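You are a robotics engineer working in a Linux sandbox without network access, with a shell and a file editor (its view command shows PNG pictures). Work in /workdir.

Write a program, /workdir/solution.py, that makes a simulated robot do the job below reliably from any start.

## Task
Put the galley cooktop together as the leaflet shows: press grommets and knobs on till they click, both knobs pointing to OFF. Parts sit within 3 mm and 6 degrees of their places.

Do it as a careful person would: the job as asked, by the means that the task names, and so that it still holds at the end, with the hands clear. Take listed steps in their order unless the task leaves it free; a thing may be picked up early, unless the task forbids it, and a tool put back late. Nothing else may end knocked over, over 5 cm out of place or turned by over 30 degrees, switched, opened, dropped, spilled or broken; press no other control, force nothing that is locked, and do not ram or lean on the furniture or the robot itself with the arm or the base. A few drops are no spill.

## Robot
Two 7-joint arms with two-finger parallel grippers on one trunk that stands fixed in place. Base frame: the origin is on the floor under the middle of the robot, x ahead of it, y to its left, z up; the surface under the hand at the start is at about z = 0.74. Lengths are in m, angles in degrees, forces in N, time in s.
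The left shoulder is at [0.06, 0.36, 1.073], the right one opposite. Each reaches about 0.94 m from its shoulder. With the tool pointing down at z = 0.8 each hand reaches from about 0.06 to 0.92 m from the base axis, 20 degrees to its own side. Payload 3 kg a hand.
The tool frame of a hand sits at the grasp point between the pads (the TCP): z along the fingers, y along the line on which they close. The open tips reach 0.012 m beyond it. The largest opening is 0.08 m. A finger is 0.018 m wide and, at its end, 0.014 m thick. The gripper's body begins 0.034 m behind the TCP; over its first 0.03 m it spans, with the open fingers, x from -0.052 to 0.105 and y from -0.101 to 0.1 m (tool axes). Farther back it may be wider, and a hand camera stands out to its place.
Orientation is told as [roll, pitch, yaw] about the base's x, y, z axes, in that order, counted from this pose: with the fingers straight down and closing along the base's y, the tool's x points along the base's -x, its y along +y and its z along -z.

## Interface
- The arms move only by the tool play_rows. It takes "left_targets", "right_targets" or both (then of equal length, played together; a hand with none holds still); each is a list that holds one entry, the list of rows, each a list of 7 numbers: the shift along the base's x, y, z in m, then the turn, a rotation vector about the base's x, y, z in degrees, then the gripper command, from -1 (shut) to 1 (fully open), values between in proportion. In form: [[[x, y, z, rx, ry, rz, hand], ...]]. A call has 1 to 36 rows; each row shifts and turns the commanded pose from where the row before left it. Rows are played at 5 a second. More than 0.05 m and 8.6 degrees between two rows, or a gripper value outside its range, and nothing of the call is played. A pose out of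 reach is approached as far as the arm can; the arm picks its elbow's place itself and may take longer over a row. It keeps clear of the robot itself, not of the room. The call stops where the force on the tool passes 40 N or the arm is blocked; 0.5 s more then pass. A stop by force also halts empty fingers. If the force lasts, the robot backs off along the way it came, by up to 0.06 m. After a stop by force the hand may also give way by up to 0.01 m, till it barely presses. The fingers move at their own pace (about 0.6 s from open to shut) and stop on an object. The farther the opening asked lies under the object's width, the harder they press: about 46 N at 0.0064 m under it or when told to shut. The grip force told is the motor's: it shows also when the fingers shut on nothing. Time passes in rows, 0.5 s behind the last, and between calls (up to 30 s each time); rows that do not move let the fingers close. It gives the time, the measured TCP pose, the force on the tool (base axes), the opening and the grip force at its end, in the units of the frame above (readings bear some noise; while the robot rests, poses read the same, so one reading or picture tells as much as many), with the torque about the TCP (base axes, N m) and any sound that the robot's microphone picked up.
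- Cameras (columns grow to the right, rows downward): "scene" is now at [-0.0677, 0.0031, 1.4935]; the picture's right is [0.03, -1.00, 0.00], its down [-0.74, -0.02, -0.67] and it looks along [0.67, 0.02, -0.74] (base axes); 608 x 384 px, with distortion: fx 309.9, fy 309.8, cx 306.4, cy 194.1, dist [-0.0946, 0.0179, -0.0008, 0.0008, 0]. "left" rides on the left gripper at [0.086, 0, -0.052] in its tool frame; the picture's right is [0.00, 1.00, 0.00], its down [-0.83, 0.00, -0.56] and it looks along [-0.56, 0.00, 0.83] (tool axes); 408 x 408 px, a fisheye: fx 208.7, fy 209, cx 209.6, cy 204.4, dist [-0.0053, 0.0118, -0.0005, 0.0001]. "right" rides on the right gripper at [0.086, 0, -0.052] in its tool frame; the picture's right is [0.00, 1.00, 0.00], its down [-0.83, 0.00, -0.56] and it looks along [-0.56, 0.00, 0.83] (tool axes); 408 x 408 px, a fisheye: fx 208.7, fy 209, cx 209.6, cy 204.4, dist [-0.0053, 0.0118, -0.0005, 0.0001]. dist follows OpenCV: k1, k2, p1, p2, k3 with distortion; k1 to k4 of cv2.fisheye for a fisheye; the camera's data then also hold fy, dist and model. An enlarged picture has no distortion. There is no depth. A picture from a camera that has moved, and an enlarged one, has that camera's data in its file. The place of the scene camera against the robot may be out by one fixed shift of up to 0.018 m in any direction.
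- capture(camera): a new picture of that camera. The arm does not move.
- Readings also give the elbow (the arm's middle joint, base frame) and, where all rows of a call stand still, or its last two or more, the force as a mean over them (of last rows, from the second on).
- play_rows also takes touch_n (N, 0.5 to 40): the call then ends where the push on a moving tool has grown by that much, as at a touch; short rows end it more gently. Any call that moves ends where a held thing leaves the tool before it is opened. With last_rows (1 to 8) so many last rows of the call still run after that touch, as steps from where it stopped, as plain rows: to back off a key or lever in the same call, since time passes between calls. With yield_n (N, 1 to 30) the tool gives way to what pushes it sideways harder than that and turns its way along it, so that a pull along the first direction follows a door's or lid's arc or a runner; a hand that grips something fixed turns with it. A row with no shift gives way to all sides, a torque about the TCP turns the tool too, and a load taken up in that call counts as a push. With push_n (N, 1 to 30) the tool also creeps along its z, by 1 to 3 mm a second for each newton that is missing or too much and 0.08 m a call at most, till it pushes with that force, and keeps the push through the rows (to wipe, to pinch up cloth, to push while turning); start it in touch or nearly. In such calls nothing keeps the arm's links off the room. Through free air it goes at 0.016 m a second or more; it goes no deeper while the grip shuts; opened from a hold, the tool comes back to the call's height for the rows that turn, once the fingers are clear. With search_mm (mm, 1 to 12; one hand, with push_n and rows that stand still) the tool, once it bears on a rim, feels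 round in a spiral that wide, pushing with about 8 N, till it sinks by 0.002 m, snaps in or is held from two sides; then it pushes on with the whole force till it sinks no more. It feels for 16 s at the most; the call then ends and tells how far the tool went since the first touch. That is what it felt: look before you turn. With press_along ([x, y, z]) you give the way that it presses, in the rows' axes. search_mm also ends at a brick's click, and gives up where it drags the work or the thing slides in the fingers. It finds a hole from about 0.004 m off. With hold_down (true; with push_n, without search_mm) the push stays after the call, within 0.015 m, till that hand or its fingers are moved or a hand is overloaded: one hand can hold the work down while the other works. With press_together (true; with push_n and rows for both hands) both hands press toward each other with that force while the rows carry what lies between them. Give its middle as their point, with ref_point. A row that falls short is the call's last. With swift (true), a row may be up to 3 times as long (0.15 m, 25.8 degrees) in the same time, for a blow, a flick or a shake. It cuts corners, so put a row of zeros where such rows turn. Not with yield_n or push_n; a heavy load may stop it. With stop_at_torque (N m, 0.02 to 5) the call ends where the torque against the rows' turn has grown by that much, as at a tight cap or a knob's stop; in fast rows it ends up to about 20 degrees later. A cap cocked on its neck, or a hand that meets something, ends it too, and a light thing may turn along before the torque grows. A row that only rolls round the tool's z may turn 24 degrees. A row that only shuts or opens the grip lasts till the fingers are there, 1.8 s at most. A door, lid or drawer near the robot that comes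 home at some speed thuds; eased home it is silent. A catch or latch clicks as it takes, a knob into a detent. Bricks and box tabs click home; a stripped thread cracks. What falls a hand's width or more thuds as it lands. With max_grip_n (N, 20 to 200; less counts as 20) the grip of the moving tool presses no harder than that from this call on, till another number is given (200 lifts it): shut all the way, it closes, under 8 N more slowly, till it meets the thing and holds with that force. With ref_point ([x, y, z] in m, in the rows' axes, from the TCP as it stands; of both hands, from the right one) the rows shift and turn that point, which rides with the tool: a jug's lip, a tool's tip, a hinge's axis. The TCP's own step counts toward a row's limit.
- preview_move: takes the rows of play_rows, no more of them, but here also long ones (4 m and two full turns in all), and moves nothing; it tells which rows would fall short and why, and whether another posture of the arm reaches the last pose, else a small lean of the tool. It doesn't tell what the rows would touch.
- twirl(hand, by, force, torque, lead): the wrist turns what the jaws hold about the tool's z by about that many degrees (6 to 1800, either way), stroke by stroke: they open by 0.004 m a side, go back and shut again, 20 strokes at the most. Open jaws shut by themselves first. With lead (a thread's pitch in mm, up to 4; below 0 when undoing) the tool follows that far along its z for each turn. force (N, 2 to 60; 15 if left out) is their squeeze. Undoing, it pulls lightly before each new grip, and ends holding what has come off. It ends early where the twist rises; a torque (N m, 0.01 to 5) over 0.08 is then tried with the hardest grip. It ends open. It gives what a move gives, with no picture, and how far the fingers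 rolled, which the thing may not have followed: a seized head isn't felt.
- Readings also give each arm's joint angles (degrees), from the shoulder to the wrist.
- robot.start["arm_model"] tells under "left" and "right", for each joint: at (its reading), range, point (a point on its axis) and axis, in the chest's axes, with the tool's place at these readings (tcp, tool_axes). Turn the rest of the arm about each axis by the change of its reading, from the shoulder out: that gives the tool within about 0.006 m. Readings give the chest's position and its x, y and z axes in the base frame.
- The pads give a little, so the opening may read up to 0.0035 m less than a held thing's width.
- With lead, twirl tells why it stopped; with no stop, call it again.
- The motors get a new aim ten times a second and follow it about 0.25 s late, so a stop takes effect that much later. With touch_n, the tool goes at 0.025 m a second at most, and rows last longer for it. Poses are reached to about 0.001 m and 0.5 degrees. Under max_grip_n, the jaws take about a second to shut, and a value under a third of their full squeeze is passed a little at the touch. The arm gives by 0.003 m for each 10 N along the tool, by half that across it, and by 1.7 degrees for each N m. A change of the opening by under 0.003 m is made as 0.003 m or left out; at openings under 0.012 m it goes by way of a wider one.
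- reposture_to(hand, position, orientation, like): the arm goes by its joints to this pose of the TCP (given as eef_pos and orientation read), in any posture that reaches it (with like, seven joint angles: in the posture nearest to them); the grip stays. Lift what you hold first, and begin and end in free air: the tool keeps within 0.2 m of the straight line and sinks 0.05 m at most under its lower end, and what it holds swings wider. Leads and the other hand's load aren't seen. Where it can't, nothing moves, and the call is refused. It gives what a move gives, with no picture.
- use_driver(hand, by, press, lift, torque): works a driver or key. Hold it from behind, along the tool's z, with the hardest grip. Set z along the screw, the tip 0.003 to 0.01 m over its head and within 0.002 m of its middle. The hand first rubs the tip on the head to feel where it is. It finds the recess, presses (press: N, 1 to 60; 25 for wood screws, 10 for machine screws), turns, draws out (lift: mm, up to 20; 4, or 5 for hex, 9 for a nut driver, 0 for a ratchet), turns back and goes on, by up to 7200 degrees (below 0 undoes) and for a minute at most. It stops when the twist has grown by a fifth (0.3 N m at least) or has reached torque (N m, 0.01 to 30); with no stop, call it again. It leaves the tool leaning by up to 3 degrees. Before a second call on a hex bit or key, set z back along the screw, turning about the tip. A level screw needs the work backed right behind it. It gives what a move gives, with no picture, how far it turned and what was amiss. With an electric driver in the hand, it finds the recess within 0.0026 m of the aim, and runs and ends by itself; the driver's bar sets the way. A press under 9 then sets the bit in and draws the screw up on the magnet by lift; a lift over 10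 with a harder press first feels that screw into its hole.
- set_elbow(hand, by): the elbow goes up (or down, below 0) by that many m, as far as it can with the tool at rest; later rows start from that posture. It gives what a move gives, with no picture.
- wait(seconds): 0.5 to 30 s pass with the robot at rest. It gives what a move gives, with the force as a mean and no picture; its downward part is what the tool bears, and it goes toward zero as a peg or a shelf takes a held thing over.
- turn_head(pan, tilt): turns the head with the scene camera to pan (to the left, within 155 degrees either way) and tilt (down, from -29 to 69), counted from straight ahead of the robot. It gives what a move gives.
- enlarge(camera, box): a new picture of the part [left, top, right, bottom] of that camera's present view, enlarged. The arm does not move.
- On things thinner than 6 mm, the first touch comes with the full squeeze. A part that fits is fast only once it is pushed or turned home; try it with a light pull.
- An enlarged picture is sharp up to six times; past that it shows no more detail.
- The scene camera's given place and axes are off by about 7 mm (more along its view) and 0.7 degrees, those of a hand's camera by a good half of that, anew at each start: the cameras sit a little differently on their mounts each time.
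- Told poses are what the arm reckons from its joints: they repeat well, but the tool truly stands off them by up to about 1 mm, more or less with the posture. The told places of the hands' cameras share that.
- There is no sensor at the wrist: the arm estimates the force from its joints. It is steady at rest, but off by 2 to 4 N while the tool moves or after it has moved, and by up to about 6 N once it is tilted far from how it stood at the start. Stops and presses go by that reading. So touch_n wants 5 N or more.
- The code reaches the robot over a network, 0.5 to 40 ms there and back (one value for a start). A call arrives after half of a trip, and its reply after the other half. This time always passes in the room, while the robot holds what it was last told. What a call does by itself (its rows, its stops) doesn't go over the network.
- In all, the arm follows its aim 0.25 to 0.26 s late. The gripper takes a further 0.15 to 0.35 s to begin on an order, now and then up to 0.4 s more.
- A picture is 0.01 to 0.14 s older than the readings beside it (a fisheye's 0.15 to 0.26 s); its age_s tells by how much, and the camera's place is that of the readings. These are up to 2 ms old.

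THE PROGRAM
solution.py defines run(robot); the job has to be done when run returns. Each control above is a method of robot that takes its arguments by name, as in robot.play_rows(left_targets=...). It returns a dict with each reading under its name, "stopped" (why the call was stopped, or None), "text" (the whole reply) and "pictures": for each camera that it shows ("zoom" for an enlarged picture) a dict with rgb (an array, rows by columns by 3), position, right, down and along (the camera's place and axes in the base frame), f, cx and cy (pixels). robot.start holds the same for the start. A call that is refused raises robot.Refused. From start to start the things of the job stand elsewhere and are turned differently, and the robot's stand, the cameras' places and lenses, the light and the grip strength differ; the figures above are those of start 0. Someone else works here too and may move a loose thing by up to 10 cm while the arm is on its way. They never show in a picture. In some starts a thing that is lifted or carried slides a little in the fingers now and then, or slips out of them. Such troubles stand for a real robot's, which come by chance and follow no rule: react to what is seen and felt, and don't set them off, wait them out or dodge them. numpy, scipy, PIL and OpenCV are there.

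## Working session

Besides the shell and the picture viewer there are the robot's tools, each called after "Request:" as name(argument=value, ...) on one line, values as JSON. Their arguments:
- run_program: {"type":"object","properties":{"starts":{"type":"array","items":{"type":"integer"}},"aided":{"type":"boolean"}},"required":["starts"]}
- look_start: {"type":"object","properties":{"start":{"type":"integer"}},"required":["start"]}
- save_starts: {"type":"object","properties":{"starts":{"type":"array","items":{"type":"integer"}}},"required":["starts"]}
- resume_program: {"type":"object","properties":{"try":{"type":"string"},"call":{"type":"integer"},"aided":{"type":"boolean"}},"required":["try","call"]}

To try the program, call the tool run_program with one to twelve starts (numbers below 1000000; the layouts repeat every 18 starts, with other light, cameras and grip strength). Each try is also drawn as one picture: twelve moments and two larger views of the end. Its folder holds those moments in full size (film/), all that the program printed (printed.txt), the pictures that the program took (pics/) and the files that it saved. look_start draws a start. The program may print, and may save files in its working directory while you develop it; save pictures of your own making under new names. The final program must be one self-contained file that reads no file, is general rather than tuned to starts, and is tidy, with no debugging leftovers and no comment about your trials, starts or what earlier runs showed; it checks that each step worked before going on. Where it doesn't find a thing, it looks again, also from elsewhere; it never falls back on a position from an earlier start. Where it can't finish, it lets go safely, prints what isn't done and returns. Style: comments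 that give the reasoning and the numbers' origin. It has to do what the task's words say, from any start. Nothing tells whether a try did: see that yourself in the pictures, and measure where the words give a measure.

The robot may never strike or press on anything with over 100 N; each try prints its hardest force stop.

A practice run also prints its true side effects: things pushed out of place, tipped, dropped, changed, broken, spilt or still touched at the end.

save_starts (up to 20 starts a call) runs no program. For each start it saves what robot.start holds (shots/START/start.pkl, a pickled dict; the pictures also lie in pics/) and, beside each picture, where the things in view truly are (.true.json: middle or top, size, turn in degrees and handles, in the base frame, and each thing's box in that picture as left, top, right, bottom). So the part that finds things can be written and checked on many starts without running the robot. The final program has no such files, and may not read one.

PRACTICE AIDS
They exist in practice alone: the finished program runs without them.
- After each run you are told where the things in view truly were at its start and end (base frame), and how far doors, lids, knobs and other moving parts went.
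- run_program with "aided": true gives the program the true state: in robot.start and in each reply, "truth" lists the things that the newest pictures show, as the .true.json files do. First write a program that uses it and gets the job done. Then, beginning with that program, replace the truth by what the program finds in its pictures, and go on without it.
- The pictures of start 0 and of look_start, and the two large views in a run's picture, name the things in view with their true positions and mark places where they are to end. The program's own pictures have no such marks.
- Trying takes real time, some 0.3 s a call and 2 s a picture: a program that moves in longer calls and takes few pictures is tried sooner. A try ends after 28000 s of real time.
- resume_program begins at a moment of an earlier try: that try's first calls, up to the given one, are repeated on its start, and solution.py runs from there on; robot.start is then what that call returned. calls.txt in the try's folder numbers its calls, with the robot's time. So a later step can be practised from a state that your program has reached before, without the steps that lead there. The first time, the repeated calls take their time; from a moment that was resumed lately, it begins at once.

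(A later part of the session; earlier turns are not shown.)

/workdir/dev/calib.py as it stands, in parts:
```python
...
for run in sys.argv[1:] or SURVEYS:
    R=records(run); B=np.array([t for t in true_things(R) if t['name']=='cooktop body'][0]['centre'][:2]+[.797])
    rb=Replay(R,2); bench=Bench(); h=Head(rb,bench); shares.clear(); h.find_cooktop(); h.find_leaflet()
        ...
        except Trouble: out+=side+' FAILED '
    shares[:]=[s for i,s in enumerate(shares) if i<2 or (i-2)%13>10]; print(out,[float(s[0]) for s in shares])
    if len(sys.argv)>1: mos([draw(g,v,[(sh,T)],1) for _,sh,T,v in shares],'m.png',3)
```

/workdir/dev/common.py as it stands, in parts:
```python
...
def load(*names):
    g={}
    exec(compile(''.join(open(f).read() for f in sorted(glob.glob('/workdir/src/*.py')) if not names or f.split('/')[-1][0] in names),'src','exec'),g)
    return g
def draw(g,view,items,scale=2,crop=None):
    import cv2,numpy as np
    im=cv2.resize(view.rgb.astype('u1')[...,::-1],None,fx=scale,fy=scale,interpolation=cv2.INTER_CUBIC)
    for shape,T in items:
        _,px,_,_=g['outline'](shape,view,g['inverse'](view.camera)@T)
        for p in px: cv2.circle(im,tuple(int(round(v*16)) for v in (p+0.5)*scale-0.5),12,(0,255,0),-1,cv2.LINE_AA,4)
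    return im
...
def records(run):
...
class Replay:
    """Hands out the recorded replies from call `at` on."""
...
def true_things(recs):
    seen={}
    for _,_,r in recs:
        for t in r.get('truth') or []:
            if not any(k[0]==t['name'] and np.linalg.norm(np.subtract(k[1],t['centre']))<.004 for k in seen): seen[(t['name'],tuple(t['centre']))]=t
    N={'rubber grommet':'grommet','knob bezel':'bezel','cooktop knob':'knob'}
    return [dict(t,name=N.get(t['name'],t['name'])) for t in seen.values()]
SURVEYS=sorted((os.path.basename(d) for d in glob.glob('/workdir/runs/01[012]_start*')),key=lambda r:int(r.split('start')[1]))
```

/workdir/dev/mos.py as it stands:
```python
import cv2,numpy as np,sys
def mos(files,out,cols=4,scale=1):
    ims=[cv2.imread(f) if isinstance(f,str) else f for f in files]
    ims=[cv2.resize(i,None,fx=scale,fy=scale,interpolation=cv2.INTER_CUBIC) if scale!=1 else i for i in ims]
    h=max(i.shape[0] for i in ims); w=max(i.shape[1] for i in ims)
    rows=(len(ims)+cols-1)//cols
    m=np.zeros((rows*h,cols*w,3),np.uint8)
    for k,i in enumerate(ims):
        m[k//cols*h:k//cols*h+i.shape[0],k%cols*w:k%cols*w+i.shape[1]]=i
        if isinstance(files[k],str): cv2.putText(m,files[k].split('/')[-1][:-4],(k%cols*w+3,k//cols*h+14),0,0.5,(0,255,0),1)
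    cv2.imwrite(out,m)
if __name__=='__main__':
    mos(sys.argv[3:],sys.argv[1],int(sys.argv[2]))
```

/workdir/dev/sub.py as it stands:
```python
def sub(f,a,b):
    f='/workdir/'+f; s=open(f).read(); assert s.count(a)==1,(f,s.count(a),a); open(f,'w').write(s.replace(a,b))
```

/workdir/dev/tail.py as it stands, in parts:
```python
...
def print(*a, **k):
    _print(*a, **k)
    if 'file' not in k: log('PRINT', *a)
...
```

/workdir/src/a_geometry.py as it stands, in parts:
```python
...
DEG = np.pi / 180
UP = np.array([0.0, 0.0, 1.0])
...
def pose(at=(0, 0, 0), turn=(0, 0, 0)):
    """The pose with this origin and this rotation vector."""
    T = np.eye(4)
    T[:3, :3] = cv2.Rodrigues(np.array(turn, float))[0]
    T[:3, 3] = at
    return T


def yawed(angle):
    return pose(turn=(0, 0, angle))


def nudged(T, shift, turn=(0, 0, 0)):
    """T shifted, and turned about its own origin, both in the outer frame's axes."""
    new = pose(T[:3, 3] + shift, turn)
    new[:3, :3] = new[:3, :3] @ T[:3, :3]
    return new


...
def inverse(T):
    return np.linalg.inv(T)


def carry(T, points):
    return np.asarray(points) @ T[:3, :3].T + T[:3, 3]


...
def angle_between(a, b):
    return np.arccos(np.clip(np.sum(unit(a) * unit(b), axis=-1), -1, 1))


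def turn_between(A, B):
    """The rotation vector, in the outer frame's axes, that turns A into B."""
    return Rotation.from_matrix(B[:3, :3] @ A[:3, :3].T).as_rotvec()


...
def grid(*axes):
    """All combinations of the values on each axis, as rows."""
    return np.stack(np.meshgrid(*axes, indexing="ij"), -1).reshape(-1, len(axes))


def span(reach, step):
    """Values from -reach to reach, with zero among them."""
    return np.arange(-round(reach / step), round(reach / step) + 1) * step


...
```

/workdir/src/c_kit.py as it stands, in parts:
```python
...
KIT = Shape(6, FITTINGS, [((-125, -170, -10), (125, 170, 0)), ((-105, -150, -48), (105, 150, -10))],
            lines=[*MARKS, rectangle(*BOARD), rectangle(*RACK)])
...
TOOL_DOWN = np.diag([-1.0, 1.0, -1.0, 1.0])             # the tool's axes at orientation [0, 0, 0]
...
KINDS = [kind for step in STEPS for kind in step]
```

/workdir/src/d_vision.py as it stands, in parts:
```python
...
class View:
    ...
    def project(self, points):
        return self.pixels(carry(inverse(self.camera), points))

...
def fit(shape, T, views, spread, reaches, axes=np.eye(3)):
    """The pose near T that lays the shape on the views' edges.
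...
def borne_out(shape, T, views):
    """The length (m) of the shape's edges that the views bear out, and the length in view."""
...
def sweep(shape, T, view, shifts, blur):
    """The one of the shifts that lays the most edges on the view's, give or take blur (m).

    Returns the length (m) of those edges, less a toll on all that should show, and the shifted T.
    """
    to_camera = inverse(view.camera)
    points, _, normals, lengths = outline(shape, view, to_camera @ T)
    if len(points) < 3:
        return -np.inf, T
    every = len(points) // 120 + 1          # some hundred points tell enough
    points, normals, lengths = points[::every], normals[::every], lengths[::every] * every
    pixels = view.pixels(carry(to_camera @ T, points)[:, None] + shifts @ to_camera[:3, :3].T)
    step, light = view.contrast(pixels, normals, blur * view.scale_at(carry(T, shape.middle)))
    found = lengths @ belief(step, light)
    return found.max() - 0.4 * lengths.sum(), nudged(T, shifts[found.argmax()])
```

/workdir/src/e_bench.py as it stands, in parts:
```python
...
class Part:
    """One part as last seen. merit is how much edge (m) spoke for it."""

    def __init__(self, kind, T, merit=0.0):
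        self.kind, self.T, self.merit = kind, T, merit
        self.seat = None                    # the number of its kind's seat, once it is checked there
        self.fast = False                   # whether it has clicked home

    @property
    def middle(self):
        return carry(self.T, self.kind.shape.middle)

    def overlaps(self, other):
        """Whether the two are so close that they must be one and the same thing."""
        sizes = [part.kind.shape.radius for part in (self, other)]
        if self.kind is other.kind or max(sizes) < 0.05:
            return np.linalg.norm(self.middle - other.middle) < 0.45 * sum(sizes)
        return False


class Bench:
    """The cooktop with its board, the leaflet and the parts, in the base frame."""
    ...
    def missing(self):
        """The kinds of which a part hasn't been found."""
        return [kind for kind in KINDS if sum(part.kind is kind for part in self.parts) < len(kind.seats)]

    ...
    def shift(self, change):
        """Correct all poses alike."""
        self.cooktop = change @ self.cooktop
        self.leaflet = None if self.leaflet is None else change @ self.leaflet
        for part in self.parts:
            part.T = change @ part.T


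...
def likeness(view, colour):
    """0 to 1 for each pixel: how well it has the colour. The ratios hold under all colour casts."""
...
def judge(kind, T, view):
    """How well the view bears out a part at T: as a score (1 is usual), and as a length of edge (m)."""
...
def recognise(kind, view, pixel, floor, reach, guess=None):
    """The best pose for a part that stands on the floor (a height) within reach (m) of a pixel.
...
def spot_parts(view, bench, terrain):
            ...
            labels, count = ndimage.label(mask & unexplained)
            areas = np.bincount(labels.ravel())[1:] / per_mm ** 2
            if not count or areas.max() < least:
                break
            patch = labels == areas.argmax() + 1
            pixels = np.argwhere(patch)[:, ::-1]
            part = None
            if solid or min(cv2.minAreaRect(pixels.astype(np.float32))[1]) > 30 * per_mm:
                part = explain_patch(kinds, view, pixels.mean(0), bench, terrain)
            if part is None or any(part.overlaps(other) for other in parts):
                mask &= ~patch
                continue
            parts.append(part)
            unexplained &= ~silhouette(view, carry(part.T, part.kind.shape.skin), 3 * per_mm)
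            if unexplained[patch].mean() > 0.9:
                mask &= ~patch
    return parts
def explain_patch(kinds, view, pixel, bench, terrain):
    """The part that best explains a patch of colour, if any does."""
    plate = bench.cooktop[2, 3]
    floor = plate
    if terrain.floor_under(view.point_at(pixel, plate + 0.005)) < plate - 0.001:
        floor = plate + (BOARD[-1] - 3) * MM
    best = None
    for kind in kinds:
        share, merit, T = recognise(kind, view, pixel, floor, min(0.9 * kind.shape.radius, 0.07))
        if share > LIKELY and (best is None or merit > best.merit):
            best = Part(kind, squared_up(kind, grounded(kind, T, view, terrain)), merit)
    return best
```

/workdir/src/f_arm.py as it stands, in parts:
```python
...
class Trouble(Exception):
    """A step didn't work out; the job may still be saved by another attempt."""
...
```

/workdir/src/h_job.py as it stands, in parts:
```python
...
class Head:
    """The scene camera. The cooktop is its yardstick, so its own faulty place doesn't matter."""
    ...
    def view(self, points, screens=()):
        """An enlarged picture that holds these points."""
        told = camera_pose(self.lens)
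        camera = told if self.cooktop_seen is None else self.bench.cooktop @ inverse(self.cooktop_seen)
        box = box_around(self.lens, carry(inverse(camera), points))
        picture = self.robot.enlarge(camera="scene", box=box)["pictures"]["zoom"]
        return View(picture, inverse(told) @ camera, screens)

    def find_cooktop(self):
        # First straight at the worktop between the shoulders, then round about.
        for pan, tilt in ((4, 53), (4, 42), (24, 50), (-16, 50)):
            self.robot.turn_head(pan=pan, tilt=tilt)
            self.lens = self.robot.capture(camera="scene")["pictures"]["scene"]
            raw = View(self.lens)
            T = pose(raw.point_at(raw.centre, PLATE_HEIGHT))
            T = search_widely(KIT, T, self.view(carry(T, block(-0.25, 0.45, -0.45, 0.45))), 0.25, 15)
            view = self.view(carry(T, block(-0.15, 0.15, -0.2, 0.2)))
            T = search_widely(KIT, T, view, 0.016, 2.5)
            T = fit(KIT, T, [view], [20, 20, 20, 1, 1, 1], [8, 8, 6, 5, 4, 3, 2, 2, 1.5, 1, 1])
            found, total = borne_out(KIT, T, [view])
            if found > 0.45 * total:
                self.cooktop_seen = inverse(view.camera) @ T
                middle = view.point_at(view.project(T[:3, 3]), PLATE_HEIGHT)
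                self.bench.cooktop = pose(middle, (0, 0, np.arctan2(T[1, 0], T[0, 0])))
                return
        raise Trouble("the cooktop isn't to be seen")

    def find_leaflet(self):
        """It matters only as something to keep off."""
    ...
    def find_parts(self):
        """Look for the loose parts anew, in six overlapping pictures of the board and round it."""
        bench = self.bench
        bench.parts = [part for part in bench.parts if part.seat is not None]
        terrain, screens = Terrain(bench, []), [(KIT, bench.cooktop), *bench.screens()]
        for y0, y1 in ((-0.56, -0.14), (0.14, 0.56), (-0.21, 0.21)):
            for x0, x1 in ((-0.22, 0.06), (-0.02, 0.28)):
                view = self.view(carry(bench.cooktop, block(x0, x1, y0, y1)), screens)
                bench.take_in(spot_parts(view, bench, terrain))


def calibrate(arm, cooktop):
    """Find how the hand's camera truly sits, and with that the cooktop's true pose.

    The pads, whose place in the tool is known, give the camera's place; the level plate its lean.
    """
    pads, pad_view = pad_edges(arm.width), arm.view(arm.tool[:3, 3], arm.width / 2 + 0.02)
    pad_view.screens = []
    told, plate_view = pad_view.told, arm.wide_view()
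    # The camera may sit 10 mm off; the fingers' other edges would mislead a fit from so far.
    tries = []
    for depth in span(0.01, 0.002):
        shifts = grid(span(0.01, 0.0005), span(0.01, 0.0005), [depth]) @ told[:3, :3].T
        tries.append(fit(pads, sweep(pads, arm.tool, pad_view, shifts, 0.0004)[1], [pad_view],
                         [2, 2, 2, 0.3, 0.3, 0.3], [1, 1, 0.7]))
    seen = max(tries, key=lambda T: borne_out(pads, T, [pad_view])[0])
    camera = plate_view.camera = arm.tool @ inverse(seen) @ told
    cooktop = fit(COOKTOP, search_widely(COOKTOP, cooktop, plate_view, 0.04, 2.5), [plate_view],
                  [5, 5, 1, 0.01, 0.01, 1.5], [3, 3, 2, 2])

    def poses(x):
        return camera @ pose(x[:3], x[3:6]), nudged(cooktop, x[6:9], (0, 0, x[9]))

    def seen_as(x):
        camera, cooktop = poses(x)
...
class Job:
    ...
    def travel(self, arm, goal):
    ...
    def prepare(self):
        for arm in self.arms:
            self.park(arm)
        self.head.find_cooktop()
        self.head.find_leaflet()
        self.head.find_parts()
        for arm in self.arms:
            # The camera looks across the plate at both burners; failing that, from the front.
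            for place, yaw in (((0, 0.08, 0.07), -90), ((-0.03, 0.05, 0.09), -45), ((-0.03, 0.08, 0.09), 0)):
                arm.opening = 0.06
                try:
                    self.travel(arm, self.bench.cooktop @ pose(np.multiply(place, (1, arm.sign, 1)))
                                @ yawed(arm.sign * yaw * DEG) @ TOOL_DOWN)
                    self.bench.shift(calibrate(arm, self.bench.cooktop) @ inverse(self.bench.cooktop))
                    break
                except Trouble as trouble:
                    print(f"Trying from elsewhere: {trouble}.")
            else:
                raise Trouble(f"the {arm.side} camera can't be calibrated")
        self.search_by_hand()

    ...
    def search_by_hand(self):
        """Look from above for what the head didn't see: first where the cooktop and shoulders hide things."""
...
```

View /workdir/dev/m.png

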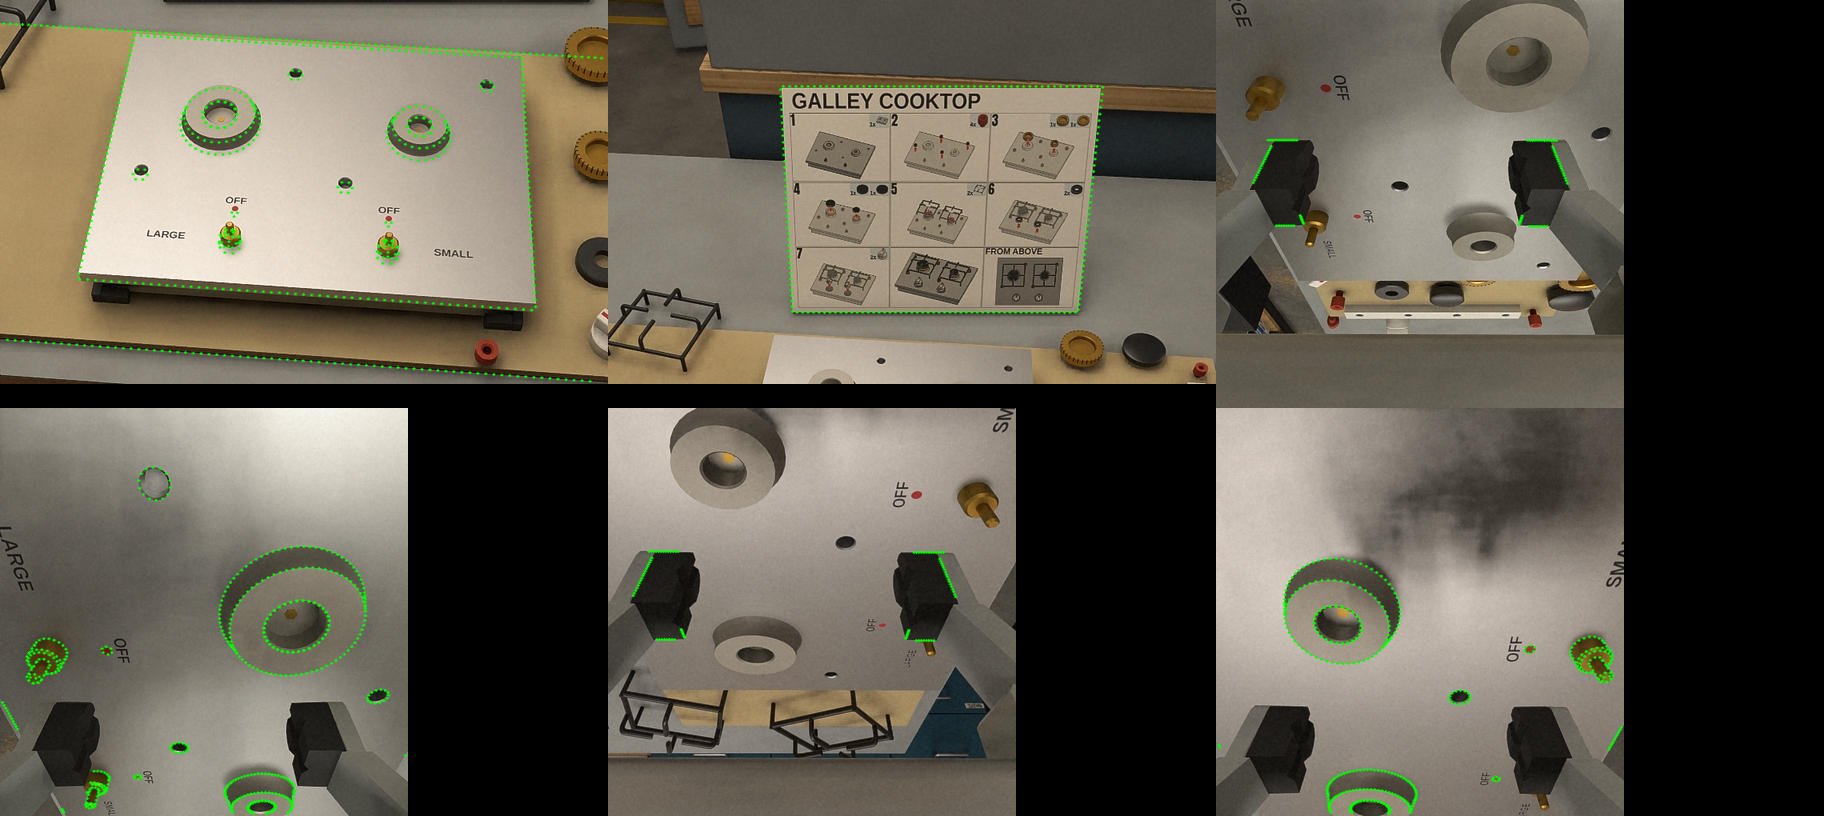

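```bash
cd /workdir/dev; python - <<'E'
from sub import sub
f='src/h_job.py'
sub(f,'''    tries = []
    for depth in span(0.01, 0.002):
        shifts = grid(span(0.01, 0.0005), span(0.01, 0.0005), [depth]) @ told[:3, :3].T
        tries.append(fit(pads, sweep(pads, arm.tool, pad_view, shifts, 0.0004)[1], [pad_view],
                         [2, 2, 2, 0.3, 0.3, 0.3], [1, 1, 0.7]))
    seen = max(tries, key=lambda T: borne_out(pads, T, [pad_view])[0])
''','''    seen = fit_from_afar(pads, arm.tool, pad_view, 0.01, [2, 2, 2, 0.3, 0.3, 0.3], [1, 1, 0.7])
''')
sub(f,'''    # The camera may sit 10 mm off; the fingers' other edges would mislead a fit from so far.
''','')
sub(f,'''            T = fit(KIT, T, [view], [20, 20, 20, 1, 1, 1], [8, 8, 6, 5, 4, 3, 2, 2, 1.5, 1, 1])
''','''            T = fit_from_afar(KIT, T, view, 0.03, [20, 20, 20, 1, 1, 1], [4, 3, 3, 2, 2, 1.5, 1, 1])
''')
sub(f,"if found > 0.45 * total:\n                self.cooktop_seen","if found > 0.55 * total:\n                self.cooktop_seen")
sub(f,'''        for arm in self.arms:
            # The camera looks across the plate at both burners; failing that, from the front.
            for place, yaw in (((0, 0.08, 0.07), -90), ((-0.03, 0.05, 0.09), -45), ((-0.03, 0.08, 0.09), 0)):
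                arm.opening = 0.06
                try:
                    self.travel(arm, self.bench.cooktop @ pose(np.multiply(place, (1, arm.sign, 1)))
                                @ yawed(arm.sign * yaw * DEG) @ TOOL_DOWN)
                    self.bench.shift(calibrate(arm, self.bench.cooktop) @ inverse(self.bench.cooktop))
                    break
                except Trouble as trouble:
                    print(f"Trying from elsewhere: {trouble}.")
            else:
                raise Trouble(f"the {arm.side} camera can't be calibrated")
        self.search_by_hand()
''','''        # The hands look from opposite sides, so their errors in the cooktop's turn largely cancel.
        left, right = map(self.measure_cooktop, self.arms)
        between = nudged(left, (right - left)[:3, 3] / 2, turn_between(left, right) / 2)
        self.bench.shift(between @ inverse(self.bench.cooktop))
        self.search_by_hand()

    def measure_cooktop(self, arm):
        """Calibrate the arm's camera as it looks across both burners; failing that, from the front."""
        arm.opening = 0.06
        for x, y, z, yaw in ((0, 0.08, 0.07, -90), (-0.03, 0.05, 0.09, -45), (-0.03, 0.08, 0.09, 0)):
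            try:
                place = pose((x, arm.sign * y, z), (0, 0, arm.sign * yaw * DEG))
                self.travel(arm, self.bench.cooktop @ place @ TOOL_DOWN)
                return calibrate(arm, self.bench.cooktop)
            except Trouble as trouble:
                print(f"Trying from elsewhere: {trouble}.")
        raise Trouble(f"the {arm.side} camera can't be calibrated")
''')
sub('src/d_vision.py','''    return found.max() - 0.4 * lengths.sum(), nudged(T, shifts[found.argmax()])
''','''    return found.max() - 0.4 * lengths.sum(), nudged(T, shifts[found.argmax()])


def fit_from_afar(shape, T, view, reach, spread, reaches):
    """fit() for a guess that is off by up to reach (m) any way, where other edges would mislead it."""
    across, tries = span(reach, reach / 20), []
    for depth in span(reach, reach / 5):
        shifts = grid(across, across, [depth]) @ view.camera[:3, :3].T
        tries.append(fit(shape, sweep(shape, T, view, shifts, reach / 25)[1], [view], spread, reaches))
    return max(tries, key=lambda T: borne_out(shape, T, [view])[0])
''')
E
sed -i 's/if i<2 or (i-2)%13>10/if i==11 or i==12 or i>12 and (i-13)%13>10/' calib.py; python calib.py | cut -c1-170
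cat > survey.py <<'E'
from common import *
from multiprocessing import Pool
g=load(); globals().update(g)
np.set_printoptions(suppress=True,precision=1,linewidth=200)
def one(run):
    R=records(run); tr=true_things(R); B=np.array([t for t in tr if t['name']=='cooktop body'][0]['centre'][:2]+[.797])
    rb=Replay(R,2); b=Bench(); h=Head(rb,b); h.find_cooktop(); h.find_leaflet(); b.shift(pose(B)@inverse(b.cooktop))
    seen=[]; ims=[]; sp=g['spot_parts']; ep=g['explain_patch']
    def sp2(v,*a):
        P=sp(v,*a); seen.extend((p,v) for p in P); ims.append(draw(g,v,[(q.kind.shape,q.T) for q in P],1)); return P
    g['spot_parts']=sp2; t0=time.process_time(); h.find_parts(); dt=time.process_time()-t0; g['spot_parts']=sp
    out=[f'{run} {dt:.0f}s missing {[k.name for k in b.missing()]}']; sc=[]
    for q,v in seen:
        t=min(tr,key=lambda t:np.linalg.norm(q.middle-t['centre'])+(t['name']!=q.kind.name)*.01); e=(q.middle-t['centre'])*1000; tilt=round(angle_between(q.T[:3,2],UP)/DEG)
        ok=t['name']==q.kind.name and np.linalg.norm(e)<4 and abs(tilt-t['tilt'])<10
        if ok: sc.append((q.kind.name,q.score))
        if not ok or VERB: out.append(f"     {'KEPT' if q in b.parts else 'drop'} {q.kind.name} / {t['name']} at {((np.array(t['centre'])-B)*1000).round()} err {e} tilt {tilt}/{t['tilt']} merit {q.merit*1000:.0f} score {q.score:.2f}")
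    mos(ims,f'sv_{run.split("start")[1]}.png',3)
    return '\n'.join(out),sc,pickle.dumps(dict(cooktop=b.cooktop,leaflet=b.leaflet,parts=[(KINDS.index(p.kind),p.T) for p in b.parts]))
VERB=False
runs=[r for r in SURVEYS if len(sys.argv)<2 or r.split('start')[1] in sys.argv[1:]]
S={}
for run,(o,sc,st) in zip(runs,Pool(2).imap(one,runs)):
    print(o,flush=True); open(f'bench_{int(run.split("start")[1])%18}.pkl','wb').write(st)
    for k,s in sc: S.setdefault(k,[]).append(s)
for k,s in S.items(): print(k,len(s),np.percentile(s,[0,10,50,90,100]).round(2).tolist())
E
python - <<'E'
from sub import sub
f='src/e_bench.py'
sub(f,'''    """One part as last seen. merit is how much edge (m) spoke for it."""

    def __init__(self, kind, T, merit=0.0):
        self.kind, self.T, self.merit = kind, T, merit
''','''    """One part as last seen, with the score and merit that judge() gave the sighting."""

    def __init__(self, kind, T, score=0.0, merit=0.0):
        self.kind, self.T, self.score, self.merit = kind, T, score, merit
''')
sub(f,"terrain)), merit)","terrain)), share, merit)")
E
export OMP_NUM_THREADS=1 OPENBLAS_NUM_THREADS=1; timeout 560 python survey.py
```

```text
010_start0 head [-8.5 28.5  0. ] 0.8 left [0.1 0.1 0.3] -0.07 right [ 0.7 -1.2  0.1] -0.01  [0.78, 0.83, 0.9, 0.78, 0.88, 0.77]
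010_start1 head [ 15.9 -10.1   0. ] -0.0 left [0.4 0.2 0. ] 0.06 right [ 0.2 -0.3 -0.2] -0.31  [0.84, 0.84, 0.92, 0.71, 0.88, 0.75]
011_start20 head [-21.6  12.2   0. ] 0.1 left [1.  0.5 0.7] -0.10 right [ 0.9 -0.4 -0.1] -0.41  [0.84, 0.83, 0.9, 0.68, 0.9, 0.74]
011_start21 head [-2.7 -0.3  0. ] -0.2 left [0.4 0.  0.3] -0.14 right [ 0.1 -0.4 -0.5] -0.03  [0.81, 0.84, 0.86, 0.7, 0.89, 0.76]
011_start22 head [-7.7  3.5  0. ] -0.4 left [ 0.7 -0.3 -0. ] 0.11 right [ 1.1  0.4 -0. ] -0.13  [0.8, 0.88, 0.89, 0.71, 0.9, 0.82]
011_start23 head [-6.7 12.6  0. ] -0.5 left [-0.   0.2  0.4] -0.05 right [ 0.  -0.3 -0.4] 0.09  [0.79, 0.85, 0.88, 0.72, 0.85, 0.74]
011_start24 head [ -7.2 -21.8   0. ] -0.2 left [0.2 0.2 0. ] 0.17 right [ 0.8 -0.6 -0.1] -0.50  [0.81, 0.89, 0.94, 0.73, 0.89, 0.67]
011_start25 head [ 6.4 -4.8  0. ] -0.3 left [ 0.8  0.1 -0.3] 0.24 right [ 1.  -1.2 -0.6] -0.46  [0.86, 0.84, 0.94, 0.77, 0.89, 0.73]
011_start26 head [5.6 3.2 0. ] -0.4 left [0.4 1.1 0. ] 0.03  [0.76, 0.89, 0.89, 0.71]
011_start27 head [ 4.6 -7.7  0. ] -0.5 left [0.4 0.3 0. ] 0.08 right [ 0.7 -0.9 -0.1] -0.15  [0.77, 0.83, 0.91, 0.71, 0.88, 0.75]
012_start28 head [ 9.4 15.1 -0. ] 0.2 left [-0.2 -0.1 -0.1] 0.09 right [ 0.8  0.1 -0.9] -0.12  [0.86, 0.85, 0.8, 0.69, 0.9, 0.79]
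012_start29 head [-23.8  -9.3   0. ] -0.5 left [0.5 0.2 0.1] 0.36 right [ 1.1 -0.6 -0. ] -0.43  [0.85, 0.85, 0.93, 0.72, 0.88, 0.79]
012_start30 head [-0.6 18.2  0. ] 0.4 left [-0.5 -0.4  0. ] -0.05 right [ 1.  -0.8  0.4] -0.18  [0.75, 0.83, 0.89, 0.75, 0.9, 0.78]
012_start31 head [-9.3 13.9  0. ] 0.6 left [0.3 0.6 0.4] 0.06 right [ 0.7 -0.3  0. ] -0.10  [0.77, 0.81, 0.94, 0.77, 0.89, 0.73]
012_start32 head [14.7  6.5  0. ] 0.0 left [0.3 0.4 0.6] 0.26 right [ 0.5 -0.6 -0.1] -0.36  [0.82, 0.85, 0.93, 0.78, 0.87, 0.76]
012_start33 head [11.5  1.7  0. ] 0.5 left [ 0.1 -0.2 -0.2] 0.17 right [ 0.4 -1.5  0.3] -0.13  [0.74, 0.84, 0.93, 0.78, 0.89, 0.68]
012_start34 head [ 4.3 -9.9  0. ] -1.4 left [ 0.4  0.4 -0.5] 0.05 right [-0.3  0.5  0.4] 0.09  [0.84, 0.84, 0.91, 0.73, 0.89, 0.79]
012_start35 head [-1.5 -8.3  0. ] 0.7 left [ 0.7 -0.3  0.2] 0.01 right [ 0.7 -0.4  0. ] -0.21  [0.83, 0.86, 0.91, 0.73, 0.88, 0.74]
010_start0 29s missing ['large burner disc']
     KEPT grommet / grommet at [ 112. -429.  -39.] err [ 8.8 -4.6 -7.9] tilt 0/0 merit 80 score 1.21
     drop small burner disc / cooktop body at [  0.   0. -14.] err [-105.8  140.2  -19.8] tilt 52/0 merit 15 score 0.80
010_start1 23s missing ['bezel']
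     drop large burner disc / large burner disc at [  82. -249.  -41.] err [-3.6  1.   2.7] tilt 9/0 merit 43 score 0.88
     drop small burner disc / bezel at [-162.  -85.  -46.] err [-1.2  1.   1.6] tilt 25/19 merit 53 score 0.93
011_start20 29s missing []
     drop small burner disc / knob at [-167. -118.  -39.] err [54.8 83.2  2.9] tilt 54/21 merit 9 score 0.79
011_start21 28s missing []
     drop small burner disc / knob at [-164.   72.  -38.] err [ 55.9 -74.4   1.4] tilt 58/25 merit 21 score 0.91
011_start22 24s missing []
     drop large burner crown / large burner crown at [ 165. -246.  -38.] err [-2.9  0.4  3.7] tilt 20/0 merit 29 score 0.88
011_start23 27s missing ['knob']
     drop large burner disc / large burner disc at [ 125. -306.  -41.] err [-10.8   3.3  14.5] tilt 46/0 merit 38 score 0.88
011_start24 30s missing []
     drop grommet / grommet at [ -34. -429.  -39.] err [ 4.8 -4.1 -7.7] tilt 0/0 merit 72 score 1.15
     drop large burner disc / large burner disc at [  94. -229.  -41.] err [-7.5  3.  11. ] tilt 35/0 merit 30 score 0.84
     KEPT grommet / grommet at [ -34. -429.  -39.] err [ 5.1 -4.4 -8.1] tilt 0/0 merit 80 score 1.20
     drop large burner disc / large burner disc at [  94. -229.  -41.] err [-3.7  1.4  2.3] tilt 8/0 merit 52 score 0.89
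     drop pan support / pan support at [-80. 359. -29.] err [-2.  -6.6  6. ] tilt 1/4 merit 62 score 0.81
     drop large burner disc / large burner disc at [  94. -229.  -41.] err [-4.4  1.7  2.9] tilt 8/0 merit 56 score 0.91
011_start25 29s missing []
     drop bezel / cooktop body at [  0.   0. -14.] err [-111.8  138.1  -23.9] tilt 56/0 merit 21 score 0.78
     drop large burner disc / cooktop body at [  0.   0. -14.] err [-112.7   12.9  -25.8] tilt 56/0 merit 27 score 0.81
     drop large burner disc / grommet at [-104. -225.  -39.] err [ -9.6 115.9   0.5] tilt 56/0 merit 40 score 0.86
     drop bezel / cooktop body at [  0.   0. -14.] err [-111.1  114.5  -24.2] tilt 57/0 merit 72 score 0.99
     drop small burner disc / grommet at [-104. -225.  -39.] err [-2.4 77.4  2.5] tilt 55/0 merit 8 score 0.76
     drop large burner disc / cooktop body at [  0.   0. -14.] err [-112.5  -54.8  -26.1] tilt 56/0 merit 31 score 0.82
     drop small burner disc / bezel at [ -55. -235.  -44.] err [-6.1  1.8  4.9] tilt 6/0 merit 34 score 1.13
     drop large burner crown / large burner crown at [ 100. -235.  -38.] err [-2.6  0.3  3.4] tilt 20/0 merit 26 score 0.85
011_start26 25s missing []
     KEPT grommet / grommet at [-105. -395.  -38.] err [-4.5  4.8  8.5] tilt 0/0 merit 70 score 1.13
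     drop grommet / grommet at [  -3. -442.  -48.] err [-4.5  4.2  0.3] tilt 8/180 merit 45 score 0.97
     drop large burner disc / large burner disc at [ 126. -327.  -41.] err [-7.7  4.7 13.2] tilt 42/0 merit 32 score 0.89
     drop small burner crown / large burner crown at [ 153. -234.  -38.] err [-24.8   1.8   4.4] tilt 36/0 merit 11 score 0.80
011_start27 27s missing []
     drop large burner disc / large burner disc at [ 166. -415.  -41.] err [-11.5   4.5  16.6] tilt 50/0 merit 12 score 0.78
     KEPT grommet / grommet at [ 172. -292.  -39.] err [10.9 -1.9 -9. ] tilt 0/0 merit 70 score 1.15
012_start28 28s missing []
     drop bezel / knob at [-125. -235.  -35.] err [12.8 89.9 -2.9] tilt 57/0 merit 27 score 0.80
012_start29 27s missing []
     drop large burner disc / large burner disc at [  91. -262.  -41.] err [-7.3  2.7 12. ] tilt 38/0 merit 44 score 0.93
012_start30 29s missing []
     KEPT large burner disc / large burner disc at [ 186. -372.  -44.] err [-17.2   8.6   6.7] tilt 17/21 merit 30 score 0.87
     drop grommet / grommet at [ 171. -202.  -39.] err [ 9.6 -1.7 -7.7] tilt 0/0 merit 68 score 1.14
     KEPT grommet / grommet at [ 171. -202.  -39.] err [ 9.7 -1.7 -7.8] tilt 0/0 merit 69 score 1.14
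012_start31 27s missing []
     drop grommet / grommet at [ -15. -429.  -39.] err [ 6.7 -3.8 -7.7] tilt 0/0 merit 75 score 1.17
     drop grommet / grommet at [  31. -395.  -38.] err [-8.1  4.7  9.1] tilt 0/0 merit 46 score 0.99
     drop small burner crown / large burner crown at [ 141. -440.  -41.] err [-3.6 -2.9 -3. ] tilt 24/30 merit 49 score 0.86
     drop large burner disc / large burner disc at [ 136. -296.  -41.] err [-10.8   4.   15. ] tilt 46/0 merit 47 score 0.93
     KEPT grommet / grommet at [ -15. -429.  -39.] err [ 7.  -4.2 -8.4] tilt 0/0 merit 83 score 1.22
     KEPT grommet / grommet at [  31. -395.  -38.] err [-8.   4.3  8.6] tilt 0/0 merit 49 score 1.01
     drop bezel / cooktop body at [  0.   0. -14.] err [-114.3  136.4  -19.5] tilt 55/0 merit 24 score 0.81
     drop large burner disc / cooktop body at [  0.   0. -14.] err [-123.8   -8.5   -9.4] tilt 53/0 merit 22 score 0.80
     drop bezel / pan support at [108. 271. -25.] err [ 62.8 -29.3 -13.9] tilt 42/0 merit 53 score 0.93
012_start32 32s missing ['knob']
     drop large burner crown / large burner crown at [ 122. -222.  -38.] err [-3.5  0.5  3.3] tilt 19/0 merit 29 score 0.81
     KEPT grommet / grommet at [ 172. -158.  -39.] err [ 8.2 -0.3 -8.2] tilt 0/0 merit 62 score 1.23
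     drop bezel / pan support at [-44. 279. -25.] err [ -68.5 -141.7  -12. ] tilt 56/0 merit 47 score 0.87
     drop large burner crown / large burner crown at [ 122. -222.  -38.] err [-3.8  0.1  3.5] tilt 18/0 merit 54 score 0.97
     KEPT large burner disc / knob at [-166.  -46.  -38.] err [52.7 -9.5  0.2] tilt 54/24 merit 28 score 0.83
     drop small burner disc / pan support at [-44. 279. -25.] err [ 20.8 -51.9 -11.5] tilt 23/0 merit 6 score 0.76
012_start33 26s missing ['large burner disc']
     drop large burner crown / large burner crown at [ 143. -235.  -38.] err [-3.3  1.9  3.5] tilt 20/0 merit 35 score 0.83
     drop large burner crown / large burner crown at [ 143. -235.  -38.] err [-5.5  1.   3.4] tilt 16/0 merit 38 score 0.85
012_start34 23s missing []
     drop grommet / grommet at [  31. -395.  -38.] err [-6.1  4.1  8.6] tilt 0/0 merit 62 score 1.09
     KEPT grommet / grommet at [  31. -395.  -38.] err [-6.4  4.3  8.9] tilt 0/0 merit 63 score 1.10
     drop small burner disc / cooktop body at [  0.   0. -14.] err [-107.7  127.1  -24.1] tilt 59/0 merit 30 score 0.93
     drop large burner crown / large burner crown at [ 157. -236.  -38.] err [-3.6  0.4  3.4] tilt 18/0 merit 50 score 1.02
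     drop large burner disc / grommet at [-161.  -78.  -48.] err [ 51.  -47.9  13.6] tilt 60/6 merit 27 score 0.84
012_start35 26s missing ['large burner crown']
     KEPT grommet / grommet at [-105. -395.  -38.] err [-4.5  4.   9.1] tilt 0/0 merit 73 score 1.15
grommet 96 [0.76, 0.89, 1.14, 1.21, 1.27]
knob 40 [0.92, 0.98, 1.04, 1.08, 1.11]
small burner crown 47 [0.94, 0.97, 1.03, 1.07, 1.08]
bezel 75 [0.88, 0.99, 1.03, 1.07, 1.23]
small burner disc 36 [0.91, 0.93, 0.97, 1.03, 1.05]
large burner crown 27 [0.77, 0.93, 0.99, 1.04, 1.1]
pan support 69 [0.94, 1.01, 1.06, 1.09, 1.17]
large burner disc 18 [0.79, 0.87, 0.94, 1.05, 1.12]
```

```bash
cd /workdir/dev; cat > crop.py <<'E'
from common import *
g=load(); globals().update(g)
ims=[]
for s,name,near in (('0','large burner disc',None),('33','large burner disc',None),('30','large burner disc',None),('23','knob',(.447,-.334)),('32','knob',(.344,.084)),('1','bezel',(.248,.045)),('35','large burner crown',None),('26','grommet',(.457,-.462))):
    run=[r for r in SURVEYS if r.endswith('start'+s)][0]; R=records(run); tr=true_things(R); B=np.array([t for t in tr if t['name']=='cooktop body'][0]['centre'][:2]+[.797])
    rb=Replay(R,2); b=Bench(); h=Head(rb,b); h.find_cooktop(); h.find_leaflet(); b.shift(pose(B)@inverse(b.cooktop))
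    t=min((t for t in tr if t['name']==name),key=lambda t:0 if near is None else np.hypot(*np.subtract(t['centre'][:2],near)))
    vs=[h.view(np.eye(3)) for _ in range(6)]; v=max(vs,key=lambda v:min(*v.project(t['centre']),*(v.size-v.project(t['centre']))))
    c=v.project(t['centre']); k=[k for k in KINDS if k.name==name][0]
    im=cv2.getRectSubPix(v.rgb.astype('u1')[...,::-1].copy(),(130,130),tuple(c)); lk=cv2.getRectSubPix((likeness(v,k.colour)*255).astype('u1'),(130,130),tuple(c))
    sc,me,T=recognise(k,v,c,.745,.02); ov=cv2.getRectSubPix(draw(g,v,[(k.shape,T)],2),(260,260),tuple(2*c+.5))
    print(s,name,t['tilt'],round(sc,2),round(me*1000),(carry(T,k.shape.middle)-t['centre']).round(4),angle_between(T[:3,2],UP)/DEG)
    ims+=[cv2.resize(im,None,fx=2,fy=2),cv2.resize(np.dstack([lk]*3),None,fx=2,fy=2),ov]
mos(ims,'m.png',6)
E
python crop.py
```

```text
0 large burner disc 23 0.86 45 [ 0.006  -0.002  -0.0044] 21.774535436350398
33 large burner disc 17 0.74 12 [-0.0339  0.0069  0.0149] 41.71363129249723
30 large burner disc 21 0.78 23 [ 0.005  -0.0015 -0.0033] 20.4727678649651
23 knob 29 0.99 106 [-0.0017  0.0017  0.0029] 29.99676005985547
32 knob 24 0.37 -123 [-0.0051 -0.0008  0.0084] 30.054367513164678
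1 bezel 19 0.77 32 [ 0.0046  0.0004 -0.0077] 32.84764882600072
35 large burner crown 27 1.0 135 [ 0.0022 -0.0005 -0.0016] 26.506787383388456
26 grommet 180 0.98 45 [-0.0078  0.0071  0.0049] 8.409608012745144
```

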